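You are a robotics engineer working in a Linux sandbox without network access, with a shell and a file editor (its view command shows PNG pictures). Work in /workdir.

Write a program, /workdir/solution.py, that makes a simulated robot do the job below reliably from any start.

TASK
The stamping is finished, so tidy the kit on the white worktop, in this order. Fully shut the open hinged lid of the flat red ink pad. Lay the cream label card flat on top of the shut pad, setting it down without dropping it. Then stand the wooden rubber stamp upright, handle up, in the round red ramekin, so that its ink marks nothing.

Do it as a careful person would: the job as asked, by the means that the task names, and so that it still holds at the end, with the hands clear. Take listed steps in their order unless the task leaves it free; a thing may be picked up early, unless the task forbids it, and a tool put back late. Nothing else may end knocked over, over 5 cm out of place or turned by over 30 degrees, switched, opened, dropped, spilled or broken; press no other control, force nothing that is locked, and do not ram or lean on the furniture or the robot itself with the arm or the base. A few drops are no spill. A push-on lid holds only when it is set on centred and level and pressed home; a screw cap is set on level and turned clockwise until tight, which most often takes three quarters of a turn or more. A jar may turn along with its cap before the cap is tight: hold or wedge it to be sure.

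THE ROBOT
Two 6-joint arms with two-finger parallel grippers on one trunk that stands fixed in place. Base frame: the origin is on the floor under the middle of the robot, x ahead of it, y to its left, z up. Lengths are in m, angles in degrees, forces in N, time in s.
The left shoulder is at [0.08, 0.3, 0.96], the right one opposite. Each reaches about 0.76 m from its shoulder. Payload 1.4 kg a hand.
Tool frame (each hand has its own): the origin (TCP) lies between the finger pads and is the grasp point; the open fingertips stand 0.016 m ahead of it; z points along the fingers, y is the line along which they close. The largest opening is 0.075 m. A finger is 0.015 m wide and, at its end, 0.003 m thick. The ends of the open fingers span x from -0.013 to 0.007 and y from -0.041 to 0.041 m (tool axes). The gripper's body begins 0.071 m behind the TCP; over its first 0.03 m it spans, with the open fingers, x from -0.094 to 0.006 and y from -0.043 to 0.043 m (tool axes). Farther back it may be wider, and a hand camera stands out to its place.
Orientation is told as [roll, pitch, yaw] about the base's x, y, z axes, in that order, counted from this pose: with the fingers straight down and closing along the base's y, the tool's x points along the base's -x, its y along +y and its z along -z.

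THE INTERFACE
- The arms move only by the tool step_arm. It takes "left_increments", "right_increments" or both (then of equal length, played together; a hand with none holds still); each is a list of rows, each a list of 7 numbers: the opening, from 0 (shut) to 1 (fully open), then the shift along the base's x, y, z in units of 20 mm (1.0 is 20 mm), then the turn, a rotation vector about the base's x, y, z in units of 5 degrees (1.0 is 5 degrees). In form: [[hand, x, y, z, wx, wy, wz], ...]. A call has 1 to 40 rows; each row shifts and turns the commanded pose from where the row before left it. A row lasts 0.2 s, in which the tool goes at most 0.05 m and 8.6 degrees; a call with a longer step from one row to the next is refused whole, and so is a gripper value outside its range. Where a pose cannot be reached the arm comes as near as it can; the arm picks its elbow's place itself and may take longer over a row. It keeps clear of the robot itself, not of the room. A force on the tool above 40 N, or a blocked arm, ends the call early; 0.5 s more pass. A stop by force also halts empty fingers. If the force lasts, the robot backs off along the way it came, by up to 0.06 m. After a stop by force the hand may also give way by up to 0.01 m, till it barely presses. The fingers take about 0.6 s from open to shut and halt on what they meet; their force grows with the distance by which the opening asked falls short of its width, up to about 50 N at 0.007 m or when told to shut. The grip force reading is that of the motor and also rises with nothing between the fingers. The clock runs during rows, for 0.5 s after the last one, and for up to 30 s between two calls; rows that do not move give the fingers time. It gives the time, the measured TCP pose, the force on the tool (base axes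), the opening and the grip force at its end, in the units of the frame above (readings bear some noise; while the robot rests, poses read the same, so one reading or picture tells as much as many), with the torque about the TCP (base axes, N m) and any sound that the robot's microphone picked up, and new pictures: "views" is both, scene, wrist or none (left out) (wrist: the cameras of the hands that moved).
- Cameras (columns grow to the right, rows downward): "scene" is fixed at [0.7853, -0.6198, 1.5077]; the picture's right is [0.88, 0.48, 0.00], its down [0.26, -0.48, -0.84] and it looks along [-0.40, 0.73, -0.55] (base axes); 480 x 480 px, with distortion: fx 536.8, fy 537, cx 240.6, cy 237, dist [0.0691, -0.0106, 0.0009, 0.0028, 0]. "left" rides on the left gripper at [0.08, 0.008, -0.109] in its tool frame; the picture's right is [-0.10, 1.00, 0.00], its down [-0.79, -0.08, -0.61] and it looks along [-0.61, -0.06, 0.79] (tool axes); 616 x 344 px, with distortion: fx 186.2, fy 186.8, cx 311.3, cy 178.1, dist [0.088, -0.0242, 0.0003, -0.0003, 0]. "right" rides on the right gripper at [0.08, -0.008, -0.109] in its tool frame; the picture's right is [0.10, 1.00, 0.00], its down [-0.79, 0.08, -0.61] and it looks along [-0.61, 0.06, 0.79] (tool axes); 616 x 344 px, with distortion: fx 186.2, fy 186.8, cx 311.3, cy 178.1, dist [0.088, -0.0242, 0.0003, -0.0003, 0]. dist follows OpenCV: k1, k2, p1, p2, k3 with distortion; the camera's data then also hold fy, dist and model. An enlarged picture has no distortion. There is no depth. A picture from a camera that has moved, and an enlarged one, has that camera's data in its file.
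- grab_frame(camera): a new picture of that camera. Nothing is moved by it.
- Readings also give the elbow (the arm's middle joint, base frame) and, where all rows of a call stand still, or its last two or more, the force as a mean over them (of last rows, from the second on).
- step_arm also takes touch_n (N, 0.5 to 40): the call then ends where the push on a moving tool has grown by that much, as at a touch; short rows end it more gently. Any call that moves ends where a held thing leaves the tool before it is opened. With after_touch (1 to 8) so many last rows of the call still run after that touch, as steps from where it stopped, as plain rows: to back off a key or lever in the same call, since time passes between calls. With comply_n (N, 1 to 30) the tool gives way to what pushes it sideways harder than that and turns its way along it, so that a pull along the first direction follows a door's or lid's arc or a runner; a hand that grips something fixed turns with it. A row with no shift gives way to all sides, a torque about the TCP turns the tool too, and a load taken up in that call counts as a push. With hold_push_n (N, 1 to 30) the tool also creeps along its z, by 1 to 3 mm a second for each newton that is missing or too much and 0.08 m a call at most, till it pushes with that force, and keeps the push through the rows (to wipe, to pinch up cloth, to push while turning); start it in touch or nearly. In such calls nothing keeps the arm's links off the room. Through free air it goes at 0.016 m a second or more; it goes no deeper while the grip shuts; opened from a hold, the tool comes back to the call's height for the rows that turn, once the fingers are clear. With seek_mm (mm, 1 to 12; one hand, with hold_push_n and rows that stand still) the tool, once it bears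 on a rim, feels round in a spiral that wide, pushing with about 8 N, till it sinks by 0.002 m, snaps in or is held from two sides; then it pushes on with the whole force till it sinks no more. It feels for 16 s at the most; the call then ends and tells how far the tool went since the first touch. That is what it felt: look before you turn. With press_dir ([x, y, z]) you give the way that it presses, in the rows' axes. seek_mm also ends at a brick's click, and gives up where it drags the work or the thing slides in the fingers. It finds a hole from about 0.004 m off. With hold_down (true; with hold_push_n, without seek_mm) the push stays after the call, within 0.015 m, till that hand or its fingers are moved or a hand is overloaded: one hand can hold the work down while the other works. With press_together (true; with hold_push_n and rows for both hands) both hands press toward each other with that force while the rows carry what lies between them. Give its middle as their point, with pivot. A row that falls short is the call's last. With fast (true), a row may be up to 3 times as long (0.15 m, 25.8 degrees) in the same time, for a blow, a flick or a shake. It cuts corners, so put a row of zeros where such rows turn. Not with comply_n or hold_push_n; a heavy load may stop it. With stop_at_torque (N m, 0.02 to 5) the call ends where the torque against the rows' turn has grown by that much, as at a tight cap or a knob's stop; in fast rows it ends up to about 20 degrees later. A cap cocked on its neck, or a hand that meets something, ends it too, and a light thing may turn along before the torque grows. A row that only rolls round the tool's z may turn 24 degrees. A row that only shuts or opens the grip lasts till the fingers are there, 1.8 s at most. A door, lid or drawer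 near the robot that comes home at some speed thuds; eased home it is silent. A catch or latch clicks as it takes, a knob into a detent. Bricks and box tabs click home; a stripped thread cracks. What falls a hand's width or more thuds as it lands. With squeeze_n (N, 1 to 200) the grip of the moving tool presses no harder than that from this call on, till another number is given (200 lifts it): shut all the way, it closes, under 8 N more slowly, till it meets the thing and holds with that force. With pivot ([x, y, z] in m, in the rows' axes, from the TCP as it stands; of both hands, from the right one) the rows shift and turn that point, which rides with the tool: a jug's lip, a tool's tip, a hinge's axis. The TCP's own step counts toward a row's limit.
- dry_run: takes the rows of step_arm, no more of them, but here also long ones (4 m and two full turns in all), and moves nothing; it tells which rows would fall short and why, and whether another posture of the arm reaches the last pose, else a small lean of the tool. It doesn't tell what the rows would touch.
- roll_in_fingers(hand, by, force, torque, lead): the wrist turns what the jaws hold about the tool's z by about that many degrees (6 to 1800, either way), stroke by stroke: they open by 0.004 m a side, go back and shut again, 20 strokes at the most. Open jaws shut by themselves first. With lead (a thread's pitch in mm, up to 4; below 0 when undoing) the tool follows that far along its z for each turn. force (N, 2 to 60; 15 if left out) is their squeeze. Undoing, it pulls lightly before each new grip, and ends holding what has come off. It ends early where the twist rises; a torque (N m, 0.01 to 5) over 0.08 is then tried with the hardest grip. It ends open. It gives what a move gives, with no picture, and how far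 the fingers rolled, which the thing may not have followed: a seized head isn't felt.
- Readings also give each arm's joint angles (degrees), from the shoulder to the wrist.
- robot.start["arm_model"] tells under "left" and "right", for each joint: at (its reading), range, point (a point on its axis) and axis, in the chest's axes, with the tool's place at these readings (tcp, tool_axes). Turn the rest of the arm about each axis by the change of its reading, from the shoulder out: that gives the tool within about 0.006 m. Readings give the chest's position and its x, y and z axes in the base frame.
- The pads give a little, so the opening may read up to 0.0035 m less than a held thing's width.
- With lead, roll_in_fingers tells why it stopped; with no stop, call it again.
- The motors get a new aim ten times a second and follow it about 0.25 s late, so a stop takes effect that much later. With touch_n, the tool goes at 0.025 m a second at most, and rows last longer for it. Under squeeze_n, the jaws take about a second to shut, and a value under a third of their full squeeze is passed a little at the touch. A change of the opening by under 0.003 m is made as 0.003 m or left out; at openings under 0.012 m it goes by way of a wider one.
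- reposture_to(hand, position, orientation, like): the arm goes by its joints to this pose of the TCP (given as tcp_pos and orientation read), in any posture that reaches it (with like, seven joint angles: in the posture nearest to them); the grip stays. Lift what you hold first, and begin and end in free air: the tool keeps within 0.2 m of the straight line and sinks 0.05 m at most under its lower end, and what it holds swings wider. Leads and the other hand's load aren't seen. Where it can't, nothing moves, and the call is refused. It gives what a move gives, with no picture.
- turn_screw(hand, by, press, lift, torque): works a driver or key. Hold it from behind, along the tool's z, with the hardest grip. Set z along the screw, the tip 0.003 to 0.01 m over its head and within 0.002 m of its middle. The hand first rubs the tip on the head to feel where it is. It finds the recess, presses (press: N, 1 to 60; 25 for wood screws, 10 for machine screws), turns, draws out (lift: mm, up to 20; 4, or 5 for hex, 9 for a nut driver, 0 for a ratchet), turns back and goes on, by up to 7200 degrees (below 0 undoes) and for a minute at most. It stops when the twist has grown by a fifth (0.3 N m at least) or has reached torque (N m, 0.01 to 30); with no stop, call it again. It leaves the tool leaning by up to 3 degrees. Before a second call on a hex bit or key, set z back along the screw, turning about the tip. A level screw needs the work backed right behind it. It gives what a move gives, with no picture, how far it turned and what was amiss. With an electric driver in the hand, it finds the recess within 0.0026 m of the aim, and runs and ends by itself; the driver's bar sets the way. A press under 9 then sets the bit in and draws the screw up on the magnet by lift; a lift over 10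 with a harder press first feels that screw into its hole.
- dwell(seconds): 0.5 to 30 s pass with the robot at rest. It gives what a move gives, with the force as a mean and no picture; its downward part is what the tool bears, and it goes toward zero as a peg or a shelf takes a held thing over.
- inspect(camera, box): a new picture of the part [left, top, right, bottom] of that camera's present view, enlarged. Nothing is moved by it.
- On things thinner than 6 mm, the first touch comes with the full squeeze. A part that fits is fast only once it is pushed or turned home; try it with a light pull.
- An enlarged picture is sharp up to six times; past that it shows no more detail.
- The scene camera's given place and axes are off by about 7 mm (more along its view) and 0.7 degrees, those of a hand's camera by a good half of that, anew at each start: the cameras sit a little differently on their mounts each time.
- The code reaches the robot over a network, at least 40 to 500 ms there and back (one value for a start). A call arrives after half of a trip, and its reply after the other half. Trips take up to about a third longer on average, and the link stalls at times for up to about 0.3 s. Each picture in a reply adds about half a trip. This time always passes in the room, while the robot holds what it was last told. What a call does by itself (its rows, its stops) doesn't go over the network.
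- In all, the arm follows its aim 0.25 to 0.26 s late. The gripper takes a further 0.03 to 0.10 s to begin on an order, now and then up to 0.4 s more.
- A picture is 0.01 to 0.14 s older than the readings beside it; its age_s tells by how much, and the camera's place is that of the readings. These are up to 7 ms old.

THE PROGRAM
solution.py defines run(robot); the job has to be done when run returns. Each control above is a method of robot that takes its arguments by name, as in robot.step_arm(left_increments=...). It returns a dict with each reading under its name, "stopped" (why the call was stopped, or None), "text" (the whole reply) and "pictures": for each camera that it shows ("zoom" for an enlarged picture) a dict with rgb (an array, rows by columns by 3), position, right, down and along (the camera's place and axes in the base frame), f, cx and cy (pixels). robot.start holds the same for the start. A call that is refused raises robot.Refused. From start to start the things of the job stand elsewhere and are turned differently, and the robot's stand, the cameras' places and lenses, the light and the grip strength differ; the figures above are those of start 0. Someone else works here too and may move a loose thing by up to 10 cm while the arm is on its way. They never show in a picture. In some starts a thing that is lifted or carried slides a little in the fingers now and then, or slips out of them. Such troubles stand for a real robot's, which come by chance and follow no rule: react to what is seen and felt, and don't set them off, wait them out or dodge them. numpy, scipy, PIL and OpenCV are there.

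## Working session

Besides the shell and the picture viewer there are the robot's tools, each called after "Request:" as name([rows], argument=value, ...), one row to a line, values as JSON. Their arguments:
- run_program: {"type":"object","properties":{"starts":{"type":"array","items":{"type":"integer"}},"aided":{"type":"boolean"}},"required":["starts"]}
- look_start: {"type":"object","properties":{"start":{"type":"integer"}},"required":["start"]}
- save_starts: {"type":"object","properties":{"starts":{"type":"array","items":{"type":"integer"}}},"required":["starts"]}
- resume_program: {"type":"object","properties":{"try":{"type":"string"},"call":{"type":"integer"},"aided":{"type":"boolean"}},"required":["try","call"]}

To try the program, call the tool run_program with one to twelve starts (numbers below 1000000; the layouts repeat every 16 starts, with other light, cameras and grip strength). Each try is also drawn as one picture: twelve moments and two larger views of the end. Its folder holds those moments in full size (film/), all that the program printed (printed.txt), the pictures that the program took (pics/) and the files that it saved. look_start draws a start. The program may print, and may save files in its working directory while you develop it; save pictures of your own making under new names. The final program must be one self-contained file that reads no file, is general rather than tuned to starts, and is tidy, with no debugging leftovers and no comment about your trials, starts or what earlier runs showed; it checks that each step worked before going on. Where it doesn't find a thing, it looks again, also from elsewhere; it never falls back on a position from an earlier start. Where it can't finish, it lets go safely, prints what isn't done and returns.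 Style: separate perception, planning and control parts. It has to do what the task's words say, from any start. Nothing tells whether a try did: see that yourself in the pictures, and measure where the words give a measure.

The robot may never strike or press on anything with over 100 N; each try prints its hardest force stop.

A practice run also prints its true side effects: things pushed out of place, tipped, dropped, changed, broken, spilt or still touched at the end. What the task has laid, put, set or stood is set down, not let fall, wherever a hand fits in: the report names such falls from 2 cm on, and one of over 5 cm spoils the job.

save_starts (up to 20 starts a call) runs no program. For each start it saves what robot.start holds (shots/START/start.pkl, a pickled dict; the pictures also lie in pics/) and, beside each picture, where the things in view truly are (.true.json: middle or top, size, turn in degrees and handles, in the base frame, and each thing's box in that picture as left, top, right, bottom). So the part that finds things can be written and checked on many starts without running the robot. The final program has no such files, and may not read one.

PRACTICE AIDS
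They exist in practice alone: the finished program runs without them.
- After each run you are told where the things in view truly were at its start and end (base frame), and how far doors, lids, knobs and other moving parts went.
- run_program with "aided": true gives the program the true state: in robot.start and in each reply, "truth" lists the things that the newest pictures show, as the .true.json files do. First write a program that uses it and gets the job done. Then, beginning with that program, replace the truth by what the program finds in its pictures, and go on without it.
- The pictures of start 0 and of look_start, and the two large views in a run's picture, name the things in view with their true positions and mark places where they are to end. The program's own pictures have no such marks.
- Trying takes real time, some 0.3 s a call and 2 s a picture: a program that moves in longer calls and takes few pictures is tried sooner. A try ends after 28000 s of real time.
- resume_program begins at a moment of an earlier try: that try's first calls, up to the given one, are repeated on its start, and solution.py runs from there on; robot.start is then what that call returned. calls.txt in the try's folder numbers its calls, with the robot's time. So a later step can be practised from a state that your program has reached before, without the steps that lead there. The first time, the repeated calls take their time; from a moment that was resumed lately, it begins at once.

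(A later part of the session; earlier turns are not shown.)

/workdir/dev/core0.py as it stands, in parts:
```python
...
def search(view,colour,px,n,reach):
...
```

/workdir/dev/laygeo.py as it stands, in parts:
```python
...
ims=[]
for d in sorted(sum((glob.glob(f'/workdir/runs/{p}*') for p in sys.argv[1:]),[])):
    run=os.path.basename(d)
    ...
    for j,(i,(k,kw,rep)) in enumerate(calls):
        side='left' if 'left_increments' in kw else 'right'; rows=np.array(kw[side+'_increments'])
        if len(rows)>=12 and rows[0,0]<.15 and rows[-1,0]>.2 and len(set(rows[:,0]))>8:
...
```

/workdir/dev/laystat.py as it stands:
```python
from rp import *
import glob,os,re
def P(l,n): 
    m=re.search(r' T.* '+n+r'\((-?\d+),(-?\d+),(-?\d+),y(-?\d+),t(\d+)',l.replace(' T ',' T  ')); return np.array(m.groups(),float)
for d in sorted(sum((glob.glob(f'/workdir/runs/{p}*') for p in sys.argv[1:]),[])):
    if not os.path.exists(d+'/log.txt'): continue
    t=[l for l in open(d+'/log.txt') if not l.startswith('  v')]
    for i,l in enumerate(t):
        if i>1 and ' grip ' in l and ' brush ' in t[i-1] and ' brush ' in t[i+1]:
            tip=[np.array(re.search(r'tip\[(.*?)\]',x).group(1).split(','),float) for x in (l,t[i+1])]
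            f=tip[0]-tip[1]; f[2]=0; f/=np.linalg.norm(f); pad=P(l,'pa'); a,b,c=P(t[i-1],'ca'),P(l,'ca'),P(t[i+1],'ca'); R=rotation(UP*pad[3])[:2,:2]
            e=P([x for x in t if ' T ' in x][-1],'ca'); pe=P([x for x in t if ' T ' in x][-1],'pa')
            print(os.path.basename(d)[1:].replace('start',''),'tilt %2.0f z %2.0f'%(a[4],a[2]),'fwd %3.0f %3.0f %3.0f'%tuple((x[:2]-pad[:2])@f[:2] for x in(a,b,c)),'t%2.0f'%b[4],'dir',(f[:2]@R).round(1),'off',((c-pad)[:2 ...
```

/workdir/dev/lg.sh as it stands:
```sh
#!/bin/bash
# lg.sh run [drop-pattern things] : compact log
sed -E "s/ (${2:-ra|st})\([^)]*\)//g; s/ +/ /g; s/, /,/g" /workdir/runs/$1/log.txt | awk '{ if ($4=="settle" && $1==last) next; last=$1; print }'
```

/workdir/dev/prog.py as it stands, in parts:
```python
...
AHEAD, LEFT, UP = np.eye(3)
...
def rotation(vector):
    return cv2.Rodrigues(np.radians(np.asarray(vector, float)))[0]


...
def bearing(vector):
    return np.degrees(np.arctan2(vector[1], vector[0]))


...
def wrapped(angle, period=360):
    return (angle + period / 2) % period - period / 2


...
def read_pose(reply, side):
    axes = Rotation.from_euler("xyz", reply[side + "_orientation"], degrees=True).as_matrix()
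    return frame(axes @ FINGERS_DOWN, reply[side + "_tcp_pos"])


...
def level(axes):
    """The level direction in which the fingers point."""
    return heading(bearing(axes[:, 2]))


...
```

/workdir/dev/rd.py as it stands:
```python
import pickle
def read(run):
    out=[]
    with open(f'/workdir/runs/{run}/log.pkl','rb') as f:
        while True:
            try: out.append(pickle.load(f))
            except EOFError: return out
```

Request:
run_program(starts=[272,273,274,275,276,277,278,279,280,281,282,283], aided=true)

```text
start 272: the program ran to its end; ended at 203 s after 129 calls; force stops 0; side effects: none; picture: runs/031_start272/film.png
truly, at the start (base frame, m): ink pad lid middle [0.642, 0.049, 0.955], turned to 92.2 degrees (shut 0.0, open 180.0); label card middle [0.424, 0.064, 0.911], turned 127.0 degrees; ink pad middle [0.659, 0.089, 0.917], turned 157.0 degrees; rubber stamp middle [0.426, 0.255, 0.949], turned -152.0 degrees; ramekin middle [0.627, 0.289, 0.933], turned -110.0 degrees; sponge middle [0.54, -0.395, 0.926]; dish cloth middle [0.536, -0.181, 0.911], its own corners [[0.381, -0.022, 0.911], [0.378, -0.325, 0.911], [0.682, -0.333, 0.911], [0.684, -0.031, 0.911]], 100% lying open; top drawer middle [0.624, 0.117, 0.786], slid to 0.0 (shut 0.0, open 0.475); second drawer middle [0.624, 0.117, 0.641], slid to 0.0 (shut 0.0, open 0.475)
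truly, at the end (base frame, m): ink pad lid middle [0.658, 0.084, 0.925], turned to 0.0 degrees (shut 0.0, open 180.0); label card middle [0.66, 0.064, 0.928], turned 146.0 degrees; ink pad middle [0.658, 0.083, 0.917], turned 157.0 degrees; rubber stamp middle [0.629, 0.289, 0.957], turned -145.0 degrees; ramekin middle [0.627, 0.289, 0.933], turned -110.0 degrees; dish cloth middle [0.536, -0.181, 0.911], its own corners [[0.381, -0.022, 0.911], [0.378, -0.325, 0.911], [0.682, -0.333, 0.911], [0.684, -0.031, 0.911]], 100% lying open; sponge middle [0.54, -0.395, 0.926]
truly, parts that move: ink pad lid turns from 0 (shut) to 180 (open) degrees: 92.2 at the start, -0 to 92.2 on the way, 0 at the end; top drawer slides from 0 (shut) to 475 (open) mm: 0 at the start, 0 to 0 on the way, 0 at the end; second drawer slides from 0 (shut) to 475 (open) mm: 0 at the start, 0 to 0 on the way, 0 at the end; kettle switch turns from 0 (shut) to 14 (open) degrees: 0 at the start, 0 to 0 on the way, 0 at the end; kettle lid turns from 0 (shut) to 82 (open) degrees: -0 at the start, -0 to -0 on the way, -0 at the end
Done: the pad is shut, the card lies on it and the stamp stands in the ramekin.
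tip15 press27 drag41 pinch54 put67 grasp81 put96 review122 calls 129 sim 202s real 345s

start 273: the program ran to its end; ended at 166 s after 125 calls; force stops 0; side effects: none; picture: runs/031_start273/film.png
truly, at the start (base frame, m): ink pad lid middle [0.558, 0.06, 0.955], turned to 92.2 degrees (shut 0.0, open 180.0); label card middle [0.497, 0.108, 0.911], turned -42.0 degrees; ink pad middle [0.601, 0.06, 0.917], turned 90.0 degrees; rubber stamp middle [0.615, 0.262, 0.949], turned -77.0 degrees; ramekin middle [0.512, 0.344, 0.933], turned -7.0 degrees; dish cloth middle [0.536, -0.231, 0.911], its own corners [[0.381, -0.072, 0.911], [0.378, -0.375, 0.911], [0.682, -0.383, 0.911], [0.684, -0.081, 0.911]], 100% lying open; sponge middle [0.54, -0.445, 0.926]; top drawer middle [0.624, 0.067, 0.786], slid to 0.0 (shut 0.0, open 0.475)
truly, at the end (base frame, m): ink pad lid middle [0.602, 0.06, 0.925], turned to 0.0 degrees (shut 0.0, open 180.0); label card middle [0.596, 0.066, 0.928], turned -93.0 degrees; ink pad middle [0.601, 0.06, 0.917], turned 90.0 degrees; rubber stamp middle [0.512, 0.342, 0.957], turned -68.0 degrees; ramekin middle [0.512, 0.344, 0.933], turned -7.0 degrees; dish cloth middle [0.536, -0.231, 0.911], its own corners [[0.381, -0.072, 0.911], [0.378, -0.375, 0.911], [0.682, -0.383, 0.911], [0.684, -0.081, 0.911]], 100% lying open; sponge middle [0.54, -0.445, 0.926]
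truly, parts that move: ink pad lid turns from 0 (shut) to 180 (open) degrees: 92.2 at the start, -0 to 92.2 on the way, 0 at the end; top drawer slides from 0 (shut) to 475 (open) mm: 0 at the start, 0 to 0 on the way, 0 at the end; kettle switch turns from 0 (shut) to 14 (open) degrees: 0 at the start, 0 to 0 on the way, 0 at the end; second drawer slides from 0 (shut) to 475 (open) mm: 0 at the start, 0 to 0 on the way, 0 at the end
Done: the pad is shut, the card lies on it and the stamp stands in the ramekin.
tip17 press29 drag39 drag52 pinch65 put74 grasp86 put96 review118 calls 125 sim 166s real 297s

start 274: the program ran to its end; ended at 218 s after 148 calls; force stops 0; side effects: none; picture: runs/031_start274/film.png
truly, at the start (base frame, m): ink pad lid middle [0.378, 0.134, 0.955], turned to 92.2 degrees (shut 0.0, open 180.0); label card middle [0.457, 0.034, 0.911], turned 84.0 degrees; ink pad middle [0.418, 0.147, 0.917], turned 108.0 degrees; rubber stamp middle [0.444, 0.368, 0.949], turned -107.0 degrees; ramekin middle [0.566, 0.29, 0.933], turned -158.0 degrees; sponge middle [0.49, -0.445, 0.926]; dish cloth middle [0.486, -0.231, 0.911], its own corners [[0.331, -0.072, 0.911], [0.328, -0.375, 0.911], [0.632, -0.383, 0.911], [0.634, -0.081, 0.911]], 100% lying open; kraft soap box middle [0.71, 0.33, 0.926], turned -90.0 degrees; top drawer middle [0.574, 0.067, 0.786], slid to 0.0 (shut 0.0, open 0.475); kraft soap box middle [0.71, 0.18, 0.926], turned -90.0 degrees
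truly, at the end (base frame, m): ink pad lid middle [0.405, 0.141, 0.925], turned to 0.0 degrees (shut 0.0, open 180.0); label card middle [0.386, 0.134, 0.928], turned 109.0 degrees; ink pad middle [0.404, 0.141, 0.917], turned 107.0 degrees; rubber stamp middle [0.567, 0.289, 0.957], turned -117.0 degrees; ramekin middle [0.566, 0.29, 0.933], turned -158.0 degrees; dish cloth middle [0.486, -0.231, 0.911], its own corners [[0.33, -0.073, 0.911], [0.328, -0.375, 0.911], [0.632, -0.383, 0.911], [0.634, -0.081, 0.911]], 100% lying open
truly, parts that move: ink pad lid turns from 0 (shut) to 180 (open) degrees: 92.2 at the start, 0 to 92.2 on the way, 0 at the end; top drawer slides from 0 (shut) to 475 (open) mm: 0 at the start, 0 to 0 on the way, 0 at the end; kettle switch turns from 0 (shut) to 14 (open) degrees: 0 at the start, 0 to 0 on the way, 0 at the end; second drawer slides from 0 (shut) to 475 (open) mm: 0 at the start, 0 to 0 on the way, 0 at the end; third drawer slides from 0 (shut) to 475 (open) mm: 0 at the start, 0 to 0 on the way, 0 at the end
Done: the pad is shut, the card lies on it and the stamp stands in the ramekin.
tip20 press33 drag44 drag55 drag67 pinch80 put92 grasp106 put116 review141 calls 148 sim 218s real 412s

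start 275: the program ran to its end; ended at 288 s after 164 calls; force stops 0; side effects: none; picture: runs/031_start275/film.png
truly, at the start (base frame, m): ink pad lid middle [0.45, 0.102, 0.955], turned to 92.2 degrees (shut 0.0, open 180.0); label card middle [0.541, -0.043, 0.911], turned 98.0 degrees; ink pad middle [0.49, 0.116, 0.917], turned 108.0 degrees; rubber stamp middle [0.47, 0.358, 0.949], turned 34.0 degrees; ramekin middle [0.621, 0.325, 0.933], turned 153.0 degrees; dish cloth middle [0.536, -0.281, 0.911], its own corners [[0.381, -0.122, 0.911], [0.378, -0.425, 0.911], [0.682, -0.433, 0.911], [0.684, -0.131, 0.911]], 100% lying open; sponge middle [0.54, -0.495, 0.926]; top drawer middle [0.624, 0.017, 0.786], slid to 0.0 (shut 0.0, open 0.475)
truly, at the end (base frame, m): ink pad lid middle [0.542, 0.085, 0.925], turned to 0.0 degrees (shut 0.0, open 180.0); label card middle [0.532, 0.084, 0.928], turned 95.0 degrees; ink pad middle [0.541, 0.085, 0.917], turned 96.0 degrees; rubber stamp middle [0.621, 0.324, 0.957], turned 28.0 degrees; ramekin middle [0.621, 0.325, 0.933], turned 153.0 degrees; dish cloth middle [0.536, -0.281, 0.911], its own corners [[0.381, -0.122, 0.911], [0.378, -0.425, 0.911], [0.682, -0.433, 0.911], [0.684, -0.131, 0.911]], 100% lying open
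truly, parts that move: ink pad lid turns from 0 (shut) to 180 (open) degrees: 92.2 at the start, -0 to 92.6 on the way, 0 at the end; top drawer slides from 0 (shut) to 475 (open) mm: 0 at the start, 0 to 0 on the way, 0 at the end; second drawer slides from 0 (shut) to 475 (open) mm: 0 at the start, 0 to 0 on the way, 0 at the end; kettle switch turns from 0 (shut) to 14 (open) degrees: 0 at the start, 0 to 0 on the way, 0 at the end; kettle lid turns from 0 (shut) to 82 (open) degrees: -0 at the start, -0 to -0 on the way, -0 at the end; third drawer slides from 0 (shut) to 475 (open) mm: 0 at the start, 0 to 0 on the way, 0 at the end
Done: the pad is shut, the card lies on it and the stamp stands in the ramekin.
tip15 tip27 press38 drag48 drag67 drag82 pinch95 put104 grasp117 put129 review157 calls 164 sim 288s real 442s

start 276: the program ran to its end; ended at 205 s after 129 calls; force stops 0; side effects: none; picture: runs/031_start276/film.png
truly, at the start (base frame, m): ink pad lid middle [0.596, 0.023, 0.955], turned to 92.2 degrees (shut 0.0, open 180.0); label card middle [0.448, -0.02, 0.911], turned -3.0 degrees; ink pad middle [0.638, 0.017, 0.917], turned 83.0 degrees; rubber stamp middle [0.499, 0.401, 0.949], turned -17.0 degrees; ramekin middle [0.603, 0.348, 0.933], turned 179.0 degrees; dish cloth middle [0.536, -0.231, 0.911], its own corners [[0.381, -0.072, 0.911], [0.378, -0.375, 0.911], [0.682, -0.383, 0.911], [0.684, -0.081, 0.911]], 100% lying open; sponge middle [0.54, -0.445, 0.926]; top drawer middle [0.624, 0.067, 0.786], slid to 0.0 (shut 0.0, open 0.475)
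truly, at the end (base frame, m): ink pad lid middle [0.637, 0.017, 0.925], turned to -0.0 degrees (shut 0.0, open 180.0); label card middle [0.629, 0.018, 0.928], turned 53.0 degrees; ink pad middle [0.636, 0.018, 0.917], turned 83.0 degrees; rubber stamp middle [0.604, 0.347, 0.957], turned -24.0 degrees; ramekin middle [0.603, 0.348, 0.933], turned 179.0 degrees; dish cloth middle [0.536, -0.231, 0.911], its own corners [[0.381, -0.072, 0.911], [0.378, -0.375, 0.911], [0.682, -0.383, 0.911], [0.684, -0.081, 0.911]], 100% lying open; sponge middle [0.54, -0.445, 0.926]
truly, parts that move: ink pad lid turns from 0 (shut) to 180 (open) degrees: 92.2 at the start, -0 to 92.2 on the way, -0 at the end; top drawer slides from 0 (shut) to 475 (open) mm: 0 at the start, 0 to 0 on the way, 0 at the end; kettle switch turns from 0 (shut) to 14 (open) degrees: 0 at the start, 0 to 0 on the way, 0 at the end; second drawer slides from 0 (shut) to 475 (open) mm: 0 at the start, 0 to 0 on the way, 0 at the end; kettle lid turns from 0 (shut) to 82 (open) degrees: -0 at the start, -0 to -0 on the way, -0 at the end
Done: the pad is shut, the card lies on it and the stamp stands in the ramekin.
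tip22 press35 drag48 pinch61 put74 grasp86 put98 review122 calls 129 sim 205s real 340s

start 277: the program ran to its end; ended at 191 s after 144 calls; force stops 0; side effects: none; picture: runs/031_start277/film.png
truly, at the start (base frame, m): ink pad lid middle [0.552, 0.142, 0.955], turned to 92.2 degrees (shut 0.0, open 180.0); label card middle [0.553, 0.048, 0.911], turned 146.0 degrees; ink pad middle [0.526, 0.176, 0.917], turned -142.0 degrees; rubber stamp middle [0.63, 0.303, 0.949], turned 116.0 degrees; ramekin middle [0.48, 0.432, 0.933], turned -123.0 degrees; sponge middle [0.54, -0.395, 0.926]; dish cloth middle [0.536, -0.181, 0.911], its own corners [[0.381, -0.022, 0.911], [0.378, -0.325, 0.911], [0.682, -0.333, 0.911], [0.684, -0.031, 0.911]], 100% lying open; top drawer middle [0.624, 0.117, 0.786], slid to 0.0 (shut 0.0, open 0.475); second drawer middle [0.624, 0.117, 0.641], slid to 0.0 (shut 0.0, open 0.475)
truly, at the end (base frame, m): ink pad lid middle [0.541, 0.159, 0.925], turned to -0.0 degrees (shut 0.0, open 180.0); label card middle [0.554, 0.149, 0.928], turned -143.0 degrees; ink pad middle [0.542, 0.159, 0.917], turned -142.0 degrees; rubber stamp middle [0.48, 0.432, 0.957], turned 133.0 degrees; ramekin middle [0.48, 0.432, 0.933], turned -123.0 degrees; dish cloth middle [0.536, -0.181, 0.911], its own corners [[0.381, -0.022, 0.911], [0.378, -0.325, 0.911], [0.682, -0.333, 0.911], [0.684, -0.031, 0.911]], 100% lying open; sponge middle [0.54, -0.395, 0.926]
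truly, parts that move: ink pad lid turns from 0 (shut) to 180 (open) degrees: 92.2 at the start, -0 to 92.2 on the way, -0 at the end; top drawer slides from 0 (shut) to 475 (open) mm: 0 at the start, 0 to 0 on the way, 0 at the end; second drawer slides from 0 (shut) to 475 (open) mm: 0 at the start, 0 to 0 on the way, 0 at the end; kettle switch turns from 0 (shut) to 14 (open) degrees: 0 at the start, 0 to 0 on the way, 0 at the end
Done: the pad is shut, the card lies on it and the stamp stands in the ramekin.
tip15 press27 drag40 drag52 pinch65 put78 grasp97 put110 review137 calls 144 sim 191s real 365s

start 278: the program ran to its end; ended at 244 s after 156 calls; force stops 0; side effects: none; picture: runs/031_start278/film.png
truly, at the start (base frame, m): ink pad lid middle [0.653, 0.092, 0.955], turned to 92.2 degrees (shut 0.0, open 180.0); label card middle [0.544, -0.044, 0.911], turned 97.0 degrees; ink pad middle [0.613, 0.106, 0.917], turned -109.0 degrees; rubber stamp middle [0.495, 0.283, 0.949], turned -109.0 degrees; ramekin middle [0.632, 0.28, 0.933], turned -79.0 degrees; dish cloth middle [0.536, -0.281, 0.911], its own corners [[0.381, -0.122, 0.911], [0.378, -0.425, 0.911], [0.682, -0.433, 0.911], [0.684, -0.131, 0.911]], 100% lying open; sponge middle [0.54, -0.495, 0.926]; top drawer middle [0.624, 0.017, 0.786], slid to 0.0 (shut 0.0, open 0.475)
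truly, at the end (base frame, m): ink pad lid middle [0.614, 0.107, 0.925], turned to 0.0 degrees (shut 0.0, open 180.0); label card middle [0.634, 0.103, 0.928], turned 72.0 degrees; ink pad middle [0.615, 0.107, 0.917], turned -109.0 degrees; rubber stamp middle [0.632, 0.281, 0.957], turned -108.0 degrees; ramekin middle [0.632, 0.28, 0.933], turned -79.0 degrees; dish cloth middle [0.536, -0.281, 0.911], its own corners [[0.381, -0.122, 0.911], [0.378, -0.425, 0.911], [0.682, -0.433, 0.911], [0.684, -0.131, 0.911]], 100% lying open
truly, parts that move: ink pad lid turns from 0 (shut) to 180 (open) degrees: 92.2 at the start, -0 to 92.2 on the way, 0 at the end; top drawer slides from 0 (shut) to 475 (open) mm: 0 at the start, 0 to 0 on the way, 0 at the end; kettle switch turns from 0 (shut) to 14 (open) degrees: 0 at the start, 0 to 0 on the way, 0 at the end; second drawer slides from 0 (shut) to 475 (open) mm: 0 at the start, 0 to 0 on the way, 0 at the end; kettle lid turns from 0 (shut) to 82 (open) degrees: -0 at the start, -0 to -0 on the way, -0 at the end; third drawer slides from 0 (shut) to 475 (open) mm: 0 at the start, 0 to 0 on the way, 0 at the end
Done: the pad is shut, the card lies on it and the stamp stands in the ramekin.
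tip17 press33 drag46 drag62 drag78 pinch91 put100 grasp116 put126 review149 calls 156 sim 244s real 406s

start 279: the program ran to its end; ended at 204 s after 124 calls; force stops 0; side effects: none; picture: runs/031_start279/film.png
truly, at the start (base frame, m): ink pad lid middle [0.587, 0.028, 0.955], turned to 92.2 degrees (shut 0.0, open 180.0); label card middle [0.43, 0.076, 0.911], turned -2.0 degrees; ink pad middle [0.544, 0.027, 0.917], turned -88.0 degrees; rubber stamp middle [0.476, 0.328, 0.949], turned 157.0 degrees; ramekin middle [0.614, 0.323, 0.933], turned 31.0 degrees; dish cloth middle [0.536, -0.231, 0.911], its own corners [[0.381, -0.072, 0.911], [0.378, -0.375, 0.911], [0.682, -0.383, 0.911], [0.684, -0.081, 0.911]], 100% lying open; sponge middle [0.54, -0.445, 0.926]; top drawer middle [0.624, 0.067, 0.786], slid to 0.0 (shut 0.0, open 0.475)
truly, at the end (base frame, m): ink pad lid middle [0.57, 0.074, 0.925], turned to 0.0 degrees (shut 0.0, open 180.0); label card middle [0.582, 0.073, 0.928], turned -70.0 degrees; ink pad middle [0.571, 0.074, 0.917], turned -90.0 degrees; rubber stamp middle [0.613, 0.323, 0.957], turned 157.0 degrees; ramekin middle [0.614, 0.323, 0.933], turned 31.0 degrees; dish cloth middle [0.536, -0.231, 0.911], its own corners [[0.381, -0.072, 0.911], [0.378, -0.375, 0.911], [0.682, -0.383, 0.911], [0.684, -0.081, 0.911]], 100% lying open; sponge middle [0.54, -0.445, 0.926]
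truly, parts that move: ink pad lid turns from 0 (shut) to 180 (open) degrees: 92.2 at the start, -0 to 92.2 on the way, 0 at the end; top drawer slides from 0 (shut) to 475 (open) mm: 0 at the start, 0 to 0 on the way, 0 at the end; kettle switch turns from 0 (shut) to 14 (open) degrees: 0 at the start, 0 to 0 on the way, 0 at the end; second drawer slides from 0 (shut) to 475 (open) mm: 0 at the start, 0 to 0 on the way, 0 at the end
Done: the pad is shut, the card lies on it and the stamp stands in the ramekin.
tip17 press29 press38 drag50 pinch62 put71 grasp84 put94 review117 calls 124 sim 204s real 344s

start 280: the program ran to its end; ended at 179 s after 129 calls; force stops 1, the hardest at 58 N; side effects: none; picture: runs/031_start280/film.png
truly, at the start (base frame, m): ink pad lid middle [0.602, 0.378, 0.955], turned to 92.2 degrees (shut 0.0, open 180.0); label card middle [0.461, 0.109, 0.911], turned 106.0 degrees; ink pad middle [0.592, 0.337, 0.917], turned -13.0 degrees; rubber stamp middle [0.368, 0.494, 0.949], turned 121.0 degrees; ramekin middle [0.479, 0.487, 0.933], turned 173.0 degrees; sponge middle [0.49, -0.345, 0.926]; top drawer middle [0.574, 0.167, 0.786], slid to 0.0 (shut 0.0, open 0.475); kraft soap box middle [0.71, 0.28, 0.926], turned -90.0 degrees; dish cloth middle [0.486, -0.131, 0.911], its own corners [[0.331, 0.028, 0.911], [0.328, -0.275, 0.911], [0.632, -0.283, 0.911], [0.634, 0.019, 0.911]], 100% lying open; kraft soap box middle [0.71, 0.43, 0.926], turned -90.0 degrees
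truly, at the end (base frame, m): ink pad lid middle [0.616, 0.341, 0.925], turned to -0.0 degrees (shut 0.0, open 180.0); label card middle [0.622, 0.359, 0.928], turned 161.0 degrees; ink pad middle [0.616, 0.342, 0.917], turned -14.0 degrees; rubber stamp middle [0.48, 0.487, 0.957], turned 111.0 degrees; ramekin middle [0.479, 0.487, 0.933], turned 173.0 degrees; dish cloth middle [0.486, -0.131, 0.911], its own corners [[0.331, 0.028, 0.911], [0.328, -0.275, 0.911], [0.632, -0.283, 0.911], [0.634, 0.019, 0.911]], 100% lying open; sponge middle [0.49, -0.345, 0.926]
truly, parts that move: ink pad lid turns from 0 (shut) to 180 (open) degrees: 92.2 at the start, 0 to 92.2 on the way, -0 at the end; top drawer slides from 0 (shut) to 475 (open) mm: 0 at the start, 0 to 0 on the way, 0 at the end; kettle switch turns from 0 (shut) to 14 (open) degrees: 0 at the start, 0 to 0 on the way, 0 at the end; second drawer slides from 0 (shut) to 475 (open) mm: 0 at the start, 0 to 0 on the way, 0 at the end
Done: the pad is shut, the card lies on it and the stamp stands in the ramekin.
tip13 press25 drag39 drag52 pinch64 put73 grasp91 put102 review121 calls 129 sim 179s real 331s

start 281: the program ran to its end; ended at 284 s after 159 calls; force stops 0; side effects: none; picture: runs/031_start281/film.png
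truly, at the start (base frame, m): ink pad lid middle [0.521, 0.083, 0.955], turned to 92.2 degrees (shut 0.0, open 180.0); label card middle [0.538, -0.025, 0.911], turned 38.0 degrees; ink pad middle [0.526, 0.125, 0.917], turned 174.0 degrees; rubber stamp middle [0.414, 0.187, 0.949], turned 179.0 degrees; ramekin middle [0.467, 0.304, 0.933], turned -135.0 degrees; dish cloth middle [0.536, -0.281, 0.911], its own corners [[0.381, -0.122, 0.911], [0.378, -0.425, 0.911], [0.682, -0.433, 0.911], [0.684, -0.131, 0.911]], 100% lying open; sponge middle [0.54, -0.495, 0.926]; top drawer middle [0.624, 0.017, 0.786], slid to 0.0 (shut 0.0, open 0.475)
truly, at the end (base frame, m): ink pad lid middle [0.522, 0.127, 0.925], turned to 0.0 degrees (shut 0.0, open 180.0); label card middle [0.536, 0.11, 0.928], turned 6.0 degrees; ink pad middle [0.522, 0.126, 0.917], turned 174.0 degrees; rubber stamp middle [0.466, 0.305, 0.957], turned -164.0 degrees; ramekin middle [0.467, 0.304, 0.933], turned -135.0 degrees; dish cloth middle [0.536, -0.281, 0.911], its own corners [[0.381, -0.122, 0.911], [0.378, -0.425, 0.911], [0.682, -0.433, 0.911], [0.684, -0.131, 0.911]], 100% lying open
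truly, parts that move: ink pad lid turns from 0 (shut) to 180 (open) degrees: 92.2 at the start, -0 to 92.2 on the way, 0 at the end; top drawer slides from 0 (shut) to 475 (open) mm: 0 at the start, 0 to 0 on the way, 0 at the end; kettle switch turns from 0 (shut) to 14 (open) degrees: 0 at the start, 0 to 0 on the way, 0 at the end; second drawer slides from 0 (shut) to 475 (open) mm: 0 at the start, 0 to 0 on the way, 0 at the end; third drawer slides from 0 (shut) to 475 (open) mm: 0 at the start, 0 to 0 on the way, 0 at the end
Done: the pad is shut, the card lies on it and the stamp stands in the ramekin.
tip22 press35 drag48 drag71 pinch86 put98 grasp121 put132 review152 calls 159 sim 284s real 440s

start 282: the program ran to its end; ended at 156 s after 123 calls; force stops 1, the hardest at 40 N; side effects: none; picture: runs/031_start282/film.png
truly, at the start (base frame, m): ink pad lid middle [0.615, 0.185, 0.955], turned to 92.2 degrees (shut 0.0, open 180.0); label card middle [0.437, 0.064, 0.911], turned -145.0 degrees; ink pad middle [0.609, 0.143, 0.917], turned -8.0 degrees; rubber stamp middle [0.423, 0.186, 0.949], turned 69.0 degrees; ramekin middle [0.474, 0.387, 0.933], turned 100.0 degrees; dish cloth middle [0.536, -0.231, 0.911], its own corners [[0.381, -0.072, 0.911], [0.378, -0.375, 0.911], [0.682, -0.383, 0.911], [0.684, -0.081, 0.911]], 100% lying open; sponge middle [0.54, -0.445, 0.926]; top drawer middle [0.624, 0.067, 0.786], slid to 0.0 (shut 0.0, open 0.475)
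truly, at the end (base frame, m): ink pad lid middle [0.609, 0.142, 0.925], turned to -0.0 degrees (shut 0.0, open 180.0); label card middle [0.61, 0.157, 0.928], turned 180.0 degrees; ink pad middle [0.609, 0.143, 0.917], turned -8.0 degrees; rubber stamp middle [0.475, 0.387, 0.957], turned 99.0 degrees; ramekin middle [0.474, 0.387, 0.933], turned 100.0 degrees; dish cloth middle [0.536, -0.231, 0.911], its own corners [[0.381, -0.072, 0.911], [0.378, -0.375, 0.911], [0.682, -0.383, 0.911], [0.684, -0.081, 0.911]], 100% lying open; sponge middle [0.54, -0.445, 0.926]
truly, parts that move: ink pad lid turns from 0 (shut) to 180 (open) degrees: 92.2 at the start, 0 to 92.2 on the way, -0 at the end; top drawer slides from 0 (shut) to 475 (open) mm: 0 at the start, 0 to 0 on the way, 0 at the end; second drawer slides from 0 (shut) to 475 (open) mm: 0 at the start, 0 to 0 on the way, 0 at the end; kettle switch turns from 0 (shut) to 14 (open) degrees: 0 at the start, 0 to 0 on the way, 0 at the end
Done: the pad is shut, the card lies on it and the stamp stands in the ramekin.
tip15 press27 drag39 drag46 pinch57 put66 grasp79 put94 review116 calls 123 sim 156s real 294s

start 283: the program ran to its end; ended at 209 s after 144 calls; force stops 0; side effects: none; picture: runs/031_start283/film.png
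truly, at the start (base frame, m): ink pad lid middle [0.467, 0.101, 0.955], turned to 92.2 degrees (shut 0.0, open 180.0); label card middle [0.551, -0.039, 0.911], turned 153.0 degrees; ink pad middle [0.426, 0.114, 0.917], turned -106.0 degrees; rubber stamp middle [0.423, 0.277, 0.949], turned 176.0 degrees; ramekin middle [0.631, 0.271, 0.933], turned -73.0 degrees; dish cloth middle [0.536, -0.281, 0.911], its own corners [[0.381, -0.122, 0.911], [0.378, -0.425, 0.911], [0.682, -0.433, 0.911], [0.684, -0.131, 0.911]], 100% lying open; sponge middle [0.54, -0.495, 0.926]; top drawer middle [0.624, 0.017, 0.786], slid to 0.0 (shut 0.0, open 0.475)
truly, at the end (base frame, m): ink pad lid middle [0.427, 0.114, 0.925], turned to 0.0 degrees (shut 0.0, open 180.0); label card middle [0.431, 0.113, 0.928], turned -123.0 degrees; ink pad middle [0.428, 0.114, 0.917], turned -106.0 degrees; rubber stamp middle [0.631, 0.271, 0.957], turned 177.0 degrees; ramekin middle [0.631, 0.271, 0.933], turned -73.0 degrees; dish cloth middle [0.536, -0.281, 0.911], its own corners [[0.381, -0.122, 0.911], [0.378, -0.425, 0.911], [0.682, -0.433, 0.911], [0.684, -0.131, 0.911]], 100% lying open
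truly, parts that move: ink pad lid turns from 0 (shut) to 180 (open) degrees: 92.2 at the start, -0 to 92.2 on the way, 0 at the end; top drawer slides from 0 (shut) to 475 (open) mm: 0 at the start, 0 to 0 on the way, 0 at the end; second drawer slides from 0 (shut) to 475 (open) mm: 0 at the start, 0 to 0 on the way, 0 at the end; kettle switch turns from 0 (shut) to 14 (open) degrees: 0 at the start, 0 to 0 on the way, 0 at the end; kettle lid turns from 0 (shut) to 82 (open) degrees: -0 at the start, -0 to -0 on the way, -0 at the end; third drawer slides from 0 (shut) to 475 (open) mm: 0 at the start, 0 to 0 on the way, 0 at the end
Done: the pad is shut, the card lies on it and the stamp stands in the ramekin.
tip15 press29 drag39 drag59 pinch74 put85 grasp100 put112 review137 calls 144 sim 208s real 362s
```

```bash
cd /workdir/dev; export OMP_NUM_THREADS=1 OPENBLAS_NUM_THREADS=1; python laystat.py 031 2>&1 | cut -c1-150; python laygap.py 031 | cut -c1-100; cd ..; for s in 280 282; do dev/lg.sh 031_start$s 'ra|st|ca' | grep -B7 -A4 '!!' | cut -c1-170; done
```

```text
31_272 tilt 22 z 36 fwd   4   3   6 t 9 dir [-0.6 -0.8] off [-9. -1.] end [-9. 17.]
31_273 tilt 17 z 32 fwd   3  -8  -6 t13 dir [-0.4 -0.9] off [6. 4.] end [6. 5.]
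31_274 tilt 16 z 26 fwd   8  -5 -18 t14 dir [ 0. -1.] off [-1. 18.] end [-1. 19.]
31_275 tilt 17 z 28 fwd   2  -2  -1 t 9 dir [-0.1 -1. ] off [0. 1.] end [-0.  9.]
31_276 tilt 17 z 32 fwd   2  -3  -3 t 6 dir [ 0.7 -0.7] off [-1.  3.] end [-1.  7.]
31_277 tilt 16 z 32 fwd   1  -1   1 t 6 dir [-0.9 -0.3] off [-4.  7.] end [-3. 15.]
31_278 tilt 15 z 27 fwd   4   3  12 t 6 dir [-0.1  1. ] off [-3. 12.] end [-2. 19.]
31_279 tilt 17 z 32 fwd   2   5   8 t 7 dir [0.6 0.8] off [ 1. 10.] end [ 1. 11.]
31_280 tilt 17 z 30 fwd   4   6   9 t 7 dir [0.6 0.8] off [ 0. 11.] end [ 2. 18.]
31_281 tilt 17 z 32 fwd  11  10  15 t 5 dir [-1. -0.] off [-15.   5.] end [-16.  14.]
31_282 tilt 17 z 32 fwd   2  -1  -2 t 8 dir [ 0.6 -0.8] off [-0.  2.] end [-1. 14.]
31_283 tilt 23 z 36 fwd   3   0   1 t 6 dir [-1.   0.1] off [-1.  3.] end [0. 3.]
31_272 r   6.. 43   0.. 35   0.. 14 believed foot -1 open 41
31_273 l   7.. 36   0.. 28   0.. 14 believed foot -0 open 26
31_274 l   2.. 19   0.. 17   0.. 14 believed foot -2 open 24
31_275 l   8.. 28   0.. 20   0.. 10 believed foot -1 open 24
31_276 r   6.. 34  -1.. 28  -1.. 12 believed foot -0 open 29
31_277 r   5.. 34   0.. 29   0.. 10 believed foot -1 open 36
31_278 l   4.. 23   0.. 18   0..  7 believed foot -0 open 24
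31_279 l   5.. 37  -1.. 29  -2.. 10 believed foot -1 open 39
31_280 l   7.. 35   0.. 26   0..  7 believed foot 0 open 29
31_281 l   7.. 39  -1.. 30  -1..  9 believed foot -2 open 39
31_282 l   6.. 36   0.. 30   0..  9 believed foot -0 open 30
31_283 r   8.. 47   0.. 38   0.. 10 believed foot -1 open 48
 v029 le saw p---- want p moved E pa(589,336,0,y-13,t0) lid3.9 e327
 30 41s l glide tip[591,319,27] err[2.2,1.2,-3.6] w0.0 T pa(593,337,0,y-13,t0) lid3.6
 31 42s l settle tip[589,317,30] err[-0.1,-0.9,-0.5] w0.0 T pa(593,337,0,y-13,t0) lid3.6
 v032 le saw p---- want p moved E pa(589,336,0,y-13,t0) lid4.2 e327
 33 45s l press tip[588,318,25] err[-0.7,0.1,0.0] w0.0 T pa(596,338,0,y-13,t0) lid2.9
 34 46s l press tip[588,318,24] err[-0.5,-0.2,-1.3] w0.0 T pa(596,338,0,y-13,t0) lid2.5
 35 48s l press tip[588,318,23] err[-1.2,-0.2,-2.6] w0.0 T pa(596,338,0,y-13,t0) lid2.2
 !! 36 click stopped in row 4 (left hand): the force on the tool passed its limit at 58 N (the readings are from after the stop); the commanded pose is now the measured o
 38 52s l glide tip[583,318,75] err[-0.6,-0.1,0.1] w0.0 T pa(616,337,0,y-13,t0) lid0.0
 v039 le saw p---- want p moved E pa(612,336,0,y-13,t0) lid0.8 e327
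== drag_card 39
 v040 sc saw prs-e want moved E pa(612,336,0,y-13,t0) lid-0.0 e327
 v029 ri saw prsc- want moved E pa(608,142,-0,y-8,t0) lid3.9 e377
 30 36s l travel tip[607,118,74] err[-0.6,0.1,-2.2] w0.0 T pa(610,142,0,y-8,t0) lid3.6
 v031 le saw p--c- want p moved E pa(610,142,-0,y-8,t0) lid5.8 e377
 32 38s l glide tip[610,118,32] err[0.3,-0.3,-0.2] w0.0 T pa(610,142,0,y-8,t0) lid3.6
 v033 le saw p--c- want p moved E pa(609,142,-0,y-8,t0) lid4.5 e377
 34 40s l press tip[610,118,24] err[0.2,-0.5,-2.2] w0.0 T pa(611,143,0,y-8,t0) lid2.7
 35 42s l press tip[609,118,22] err[-0.6,-0.8,-4.5] w0.0 T pa(611,143,0,y-8,t0) lid1.5
 !! 36 click stopped in row 4 (left hand): the force on the tool passed its limit at 40 N (the readings are from after the stop); the commanded pose is now the measured o
 38 45s l glide tip[613,118,81] err[0.1,0.1,3.4] w0.0 T pa(609,142,0,y-8,t0) lid0.0
 v039 le saw p--c- want p moved E pa(609,143,-0,y-8,t0) lid2.1 e377
== drag_card 39
 v040 sc saw prsce want moved E pa(606,142,-0,y-8,t0) lid0.0 e377
```

```bash
cd /workdir/dev; export OMP_NUM_THREADS=1 OPENBLAS_NUM_THREADS=1; cat > latch.py <<'E'
# per try: number of press calls till the click, stop force, pad shift over the press, lean
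from rp import *
import glob,os,re
def P(l,n): 
    m=re.search(r' '+n+r'\((-?\d+),(-?\d+),(-?\d+),y(-?\d+),t(\d+)',l); return np.array(m.groups(),float)
out=[]
for d in sorted(sum((glob.glob(f'/workdir/runs/{p}*') for p in sys.argv[1:]),[])):
    if not os.path.exists(d+'/log.txt'): continue
    t=[l for l in open(d+'/log.txt') if not l.startswith('  v')]
    for i,l in enumerate(t):
        if '!!' in l and 'click' in l:
            n=int(l.split()[1]); j=i-1; k=1
            while ' press ' in t[j]: j-=1; k+=1
            if ' T ' not in t[j]: continue
            g=next(x for x in t[i:] if ' glide ' in x); m=re.search(r'row (\d).*at (\d+) N',l)
            L=[x for x in read(os.path.basename(d)) if x[0] not in('before','start')]; kw,rep=L[n-1][1:]; side='left' if 'left_increments' in kw else 'right'
            R=read_pose(rep,side); pad=P(t[j],'pa'); f=level(R[:3,:3])[:2]@rotation(UP*pad[3])[:2,:2]
            tip=np.array(re.search(r'tip\[(.*?)\]',t[j]).group(1).split(','),float)
            sh=(P(g,'pa')-pad)[:2]@rotation(UP*pad[3])[:2,:2]
            out.append(f"{os.path.basename(d)[1:].replace('start',''):7s} k{k} L{np.degrees(np.arccos(-R[2,2])):.0f} y{abs(R[2,1]):.1f} d{bearing(np.r_[f,0]):4.0f} sh{sh[0]:3.0f},{sh[1]:3.0f} {('STOP r%s %sN'%m.groups()) if m else '':12s}")
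for i in range(0,len(out),3): print('|'.join(out[i:i+3]))
E
python latch.py 01 02 03; grep -h "force on the tool" ../runs/*/log.txt | grep -v click | sed -E 's/\(the readings.*//' | cut -c1-140
```

```text
12_4    k3 L60 y0.8 d -54 sh -0,  1             |12_9    k3 L39 y0.0 d-170 sh -2,  1             |13_1    k3 L49 y0.0 d-115 sh  0,  0             
13_10   k2 L40 y0.6 d  -7 sh -0,  1             |13_12   k2 L51 y0.0 d-171 sh -1, -1 STOP r3 40N |13_15   k4 L41 y0.0 d -71 sh -1,  3             
13_2    k3 L40 y0.0 d-122 sh -0, -1             |13_3    k2 L40 y0.0 d-131 sh -0, -1             |13_8    k3 L41 y0.1 d  13 sh -1, -0             
13_9    k4 L38 y0.5 d-178 sh  1,  0             |14_100  k2 L60 y0.7 d-111 sh  0, -2             |14_101  k2 L41 y0.0 d 130 sh -1,  2             
14_102  k2 L44 y0.0 d  91 sh  0,  0             |14_103  k3 L38 y0.0 d  57 sh  0,  0             |14_109  k3 L40 y0.0 d -14 sh  4,  0 STOP r4 40N 
14_110  k3 L48 y0.0 d 164 sh  0,  0             |14_112  k2 L47 y0.7 d-174 sh -1, -1             |14_3    k2 L39 y0.0 d-131 sh  0,  1             
14_9    k2 L40 y0.0 d 150 sh -2,  2             |18_107  k2 L41 y0.0 d  81 sh  1,  0 STOP r4 40N |18_200  k2 L41 y0.1 d  13 sh  1,  0             
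18_201  k2 L38 y0.0 d-170 sh -2,  1             |18_202  k3 L39 y0.0 d -14 sh-10,  2             |18_203  k2 L40 y0.0 d  79 sh  0, -1             
18_205  k1 L38 y0.0 d -13 sh  0,  0             |18_206  k2 L49 y0.0 d 165 sh  0,  0             |18_207  k1 L43 y0.0 d -65 sh  0,  0             
18_9    k3 L39 y0.5 d-178 sh -2, -1             |19_208  k3 L46 y0.6 d-175 sh  0,  0             |19_209  k2 L51 y0.1 d-114 sh  0,  0             
19_210  k1 L40 y0.0 d-131 sh -0, -1             |19_211  k3 L40 y0.0 d-132 sh -2, -2             |19_212  k2 L59 y0.7 d-111 sh  1,  2             
19_213  k3 L40 y0.0 d 130 sh -1,  2             |19_215  k3 L39 y0.0 d  56 sh -2, -4             |19_216  k3 L40 y0.1 d  13 sh -1,  1             
19_217  k1 L38 y0.0 d-171 sh -1,  1             |19_218  k3 L39 y0.6 d  -9 sh -2,  1             |19_219  k2 L40 y0.0 d  80 sh  1,  0             
20_214  k2 L46 y0.0 d  91 sh  0,  0             |20_220  k2 L62 y0.7 d 155 sh  0,  1             |20_221  k3 L37 y0.0 d -14 sh  2,  0             
20_222  k3 L47 y0.0 d 164 sh  0,  0             |20_223  k4 L42 y0.0 d -71 sh  0,  1 STOP r4 40N |20_231  k3 L38 y0.0 d  57 sh -2, -3             
22_2    k3 L39 y0.0 d-132 sh -2, -2             |22_220  k3 L49 y0.0 d-172 sh  0,  0             |22_223  k3 L42 y0.0 d -71 sh -1,  4             
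22_224  k3 L48 y0.6 d-175 sh -1,  1             |22_225  k1 L50 y0.6 d-122 sh  0,  0             |22_9    k3 L39 y0.5 d 171 sh -2, -0             
23_2    k3 L40 y0.0 d-132 sh -1,  0             |23_220  k2 L49 y0.0 d-171 sh  0,  0             |23_224  k3 L48 y0.6 d-175 sh -1,  1             
23_9    k3 L38 y0.0 d-170 sh -5,  0             |24_226  k4 L38 y0.0 d-132 sh  0,  1             |24_227  k2 L39 y0.0 d-132 sh -0, -1             
24_228  k3 L60 y0.8 d-108 sh  1,  3             |24_232  k3 L40 y0.1 d  13 sh -0,  1             |24_233  k3 L38 y0.0 d-171 sh -1, -0             
24_234  k4 L40 y0.0 d  26 sh -3,  1             |24_235  k2 L41 y0.0 d  80 sh -0,  1             |24_236  k2 L61 y0.7 d 137 sh  0,  0             
24_237  k2 L38 y0.0 d -14 sh  3,  0             |24_238  k1 L49 y0.0 d 165 sh  0,  0             |25_224  k3 L47 y0.6 d-175 sh  1,  1             
25_228  k3 L59 y0.7 d-112 sh  1,  1             |25_9    k3 L38 y0.0 d-170 sh -1,  1             |26_239  k1 L43 y0.0 d -70 sh  0,  0             
26_240  k3 L47 y0.6 d-174 sh  1, -1             |26_241  k3 L50 y0.1 d-115 sh  0,  0             |26_242  k3 L39 y0.0 d-131 sh  0,  1             
26_243  k4 L39 y0.0 d-131 sh -1, -1             |26_244  k3 L59 y0.7 d-111 sh  1,  2             |26_245  k3 L42 y0.0 d 132 sh -3,  4 STOP r3 40N 
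26_246  k3 L46 y0.0 d  91 sh -0,  1 STOP r4 40N |26_247  k3 L38 y0.0 d  57 sh -2, -2             |26_248  k2 L42 y0.1 d  12 sh  2,  1             
26_249  k3 L38 y0.0 d-170 sh -2,  1             |26_250  k4 L39 y0.5 d  -9 sh -0,  1             |30_252  k2 L49 y0.0 d-172 sh  0,  0             
30_256  k2 L48 y0.7 d-174 sh  0,  0             |30_257  k2 L50 y0.1 d-114 sh  0,  0             |30_258  k3 L39 y0.0 d-131 sh  1,  2             
30_262  k1 L46 y0.0 d  91 sh  0,  0             |30_263  k2 L39 y0.0 d  58 sh -2, -2             |30_264  k2 L41 y0.1 d  13 sh  1,  0             
30_266  k4 L41 y0.6 d  -8 sh  0,  0 STOP r5 40N |31_272  k3 L47 y0.6 d-174 sh  1,  0             |31_273  k1 L50 y0.1 d-115 sh  0,  0             
31_274  k3 L39 y0.0 d-131 sh -2, -2             |31_275  k2 L39 y0.0 d-120 sh -1,  0             |31_276  k3 L59 y0.7 d-111 sh  1,  1             
31_277  k3 L41 y0.0 d 130 sh -1,  2             |31_278  k2 L45 y0.0 d  91 sh  0,  0             |31_279  k3 L38 y0.0 d  62 sh -0, -1             
31_280  k4 L41 y0.1 d  13 sh 22,  5 STOP r4 58N |31_281  k3 L38 y0.0 d-171 sh  4, -1             |31_282  k3 L42 y0.6 d  -8 sh -1, -0 STOP r4 40N 
31_283  k1 L40 y0.0 d  79 sh  1,  0             
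```

View /workdir/runs/031_start274/film.png

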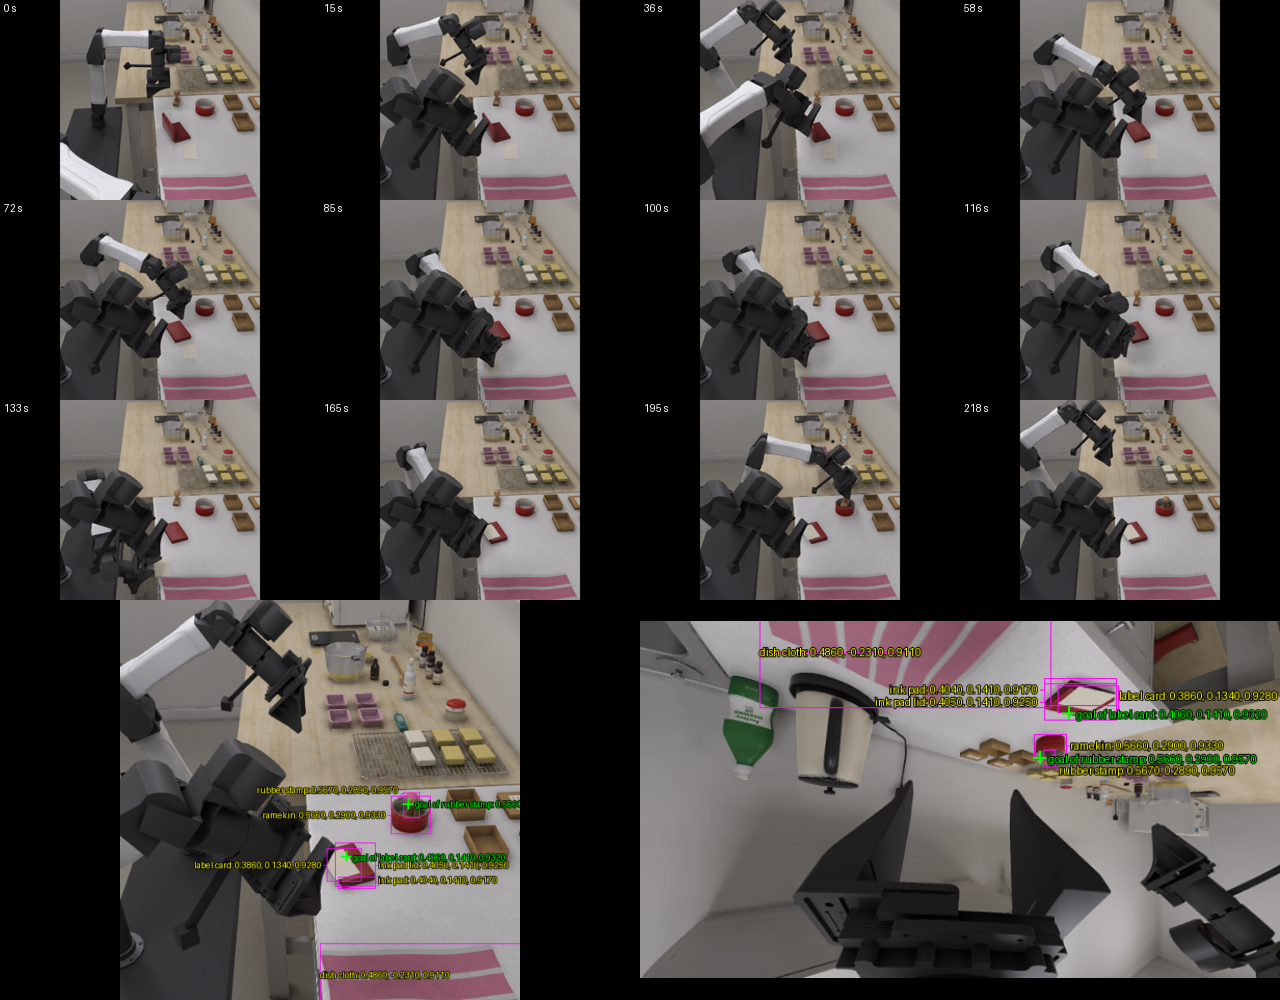

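```bash
cd /workdir/dev; export OMP_NUM_THREADS=1 OPENBLAS_NUM_THREADS=1; cat > creep2.py <<'E'
from rp import *
import glob,os,re
def P(l,n): 
    m=re.search(r' '+n+r'\((-?\d+),(-?\d+),(-?\d+),y(-?\d+),t(\d+)',l); return np.array(m.groups(),float)
for d in sorted(sum((glob.glob(f'/workdir/runs/{p}*') for p in sys.argv[1:]),[])):
    run=os.path.basename(d); rows=[]; tm=0
    for k,kw,rep in read(run):
        if k=='before': continue
        tm=rep.get('time_s',tm); T={t['name']:t for t in rep.get('truth',[])}
        if 'label card' in T and 'ink pad' in T:
            c,p=T['label card'],T['ink pad']; o=(np.array(c['centre'])-p['centre'])[:2]@rotation(UP*p['yaw'])[:2,:2]*1000
            if c['tilt']<2 and .926<c['centre'][2]<.931: rows.append((tm,*o,wrapped(c['yaw']-p['yaw'],180)))
    r=np.array(rows); t=r[:,0]-r[0,0]
    print(run[-3:],'T%3.0f'%t[-1],'ask%4.0f'%r[0,3],'y:',' '.join('%3.0f'%np.interp(x,t,r[:,2]) for x in range(0,int(t[-1]),8)),' x: %3.0f>%3.0f'%(r[0,1],r[-1,1]))
E
python creep2.py 031 026; cd ..;  dev/lg.sh 031_start272 'ra|st|ca|pa' | awk '/== put_card/{f=1} f' | grep -v '^ v' | cut -c1-40 | paste - - - | column -t -s$'\t'
```

```text
239 T 58 ask   8 y:   1   6   9  11  13  13  15  15  x:   4>  2
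240 T 62 ask -19 y: -10   0   3   4   5   5   5   5  x:  -3> -1
241 T 51 ask  -7 y:   2   7  12  14  15  16  17  x:  -2> -1
242 T 54 ask   1 y:   2   6  10  12  13  14  14  x:   2>  2
243 T 59 ask  -5 y:  -4   6  11  14  15  16  17  17  x:  -1> -0
244 T 69 ask -34 y:   0   5   8  11  12  13  14  15  15  x:  10> 13
245 T 50 ask   3 y:   5   9  12  14  15  16  17  x: -11>-11
246 T106 ask  -2 y:   8  11  13  14  15  16  16  16  17  17  17  17  18  18  x:  -1> -1
247 T 86 ask  23 y:  27  22  21  20  19  19  19  19  19  19  19  x:   8>  8
248 T 47 ask  -8 y:  11  12  13  14  14  14  x:   2>  2
249 T 54 ask   7 y:   6  10  13  15  16  17  17  x:  -9>-10
250 T 55 ask  25 y: -15   1   6  11  13  14  15  x:   6>  5
272 T 69 ask -12 y:   1   7  10  12  14  14  16  17  17  x: -10> -9
273 T 46 ask  -3 y:   4   5   5   5   5   5  x:   6>  6
274 T 56 ask   2 y:  18  18  18  19  19  19  19  x:  -1> -1
275 T 78 ask  -1 y:   4   6   7   8   8   9   9   9   9   9  x:   0> -0
276 T 58 ask -33 y:   3   5   7   7   7   7   7   7  x:  -1> -1
277 T 58 ask  -1 y:   7  10  12  13  14  15  15  15  x:  -4> -3
278 T 56 ask   3 y:  14  17  18  19  19  19  19  x:  -3> -2
279 T 62 ask  20 y:  10  10  10  10  11  11  11  11  x:   1>  1
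280 T 48 ask  -7 y:  12  14  15  16  17  17  x:   1>  2
281 T 66 ask  15 y:   6   9  11  12  13  14  14  14  14  x: -15>-16
282 T 49 ask  10 y:   2   6   9  12  13  13  x:  -0> -1
283 T 56 ask -17 y:   2   3   3   3   3   3   3  x:   0>  0bash: column: command not found
```

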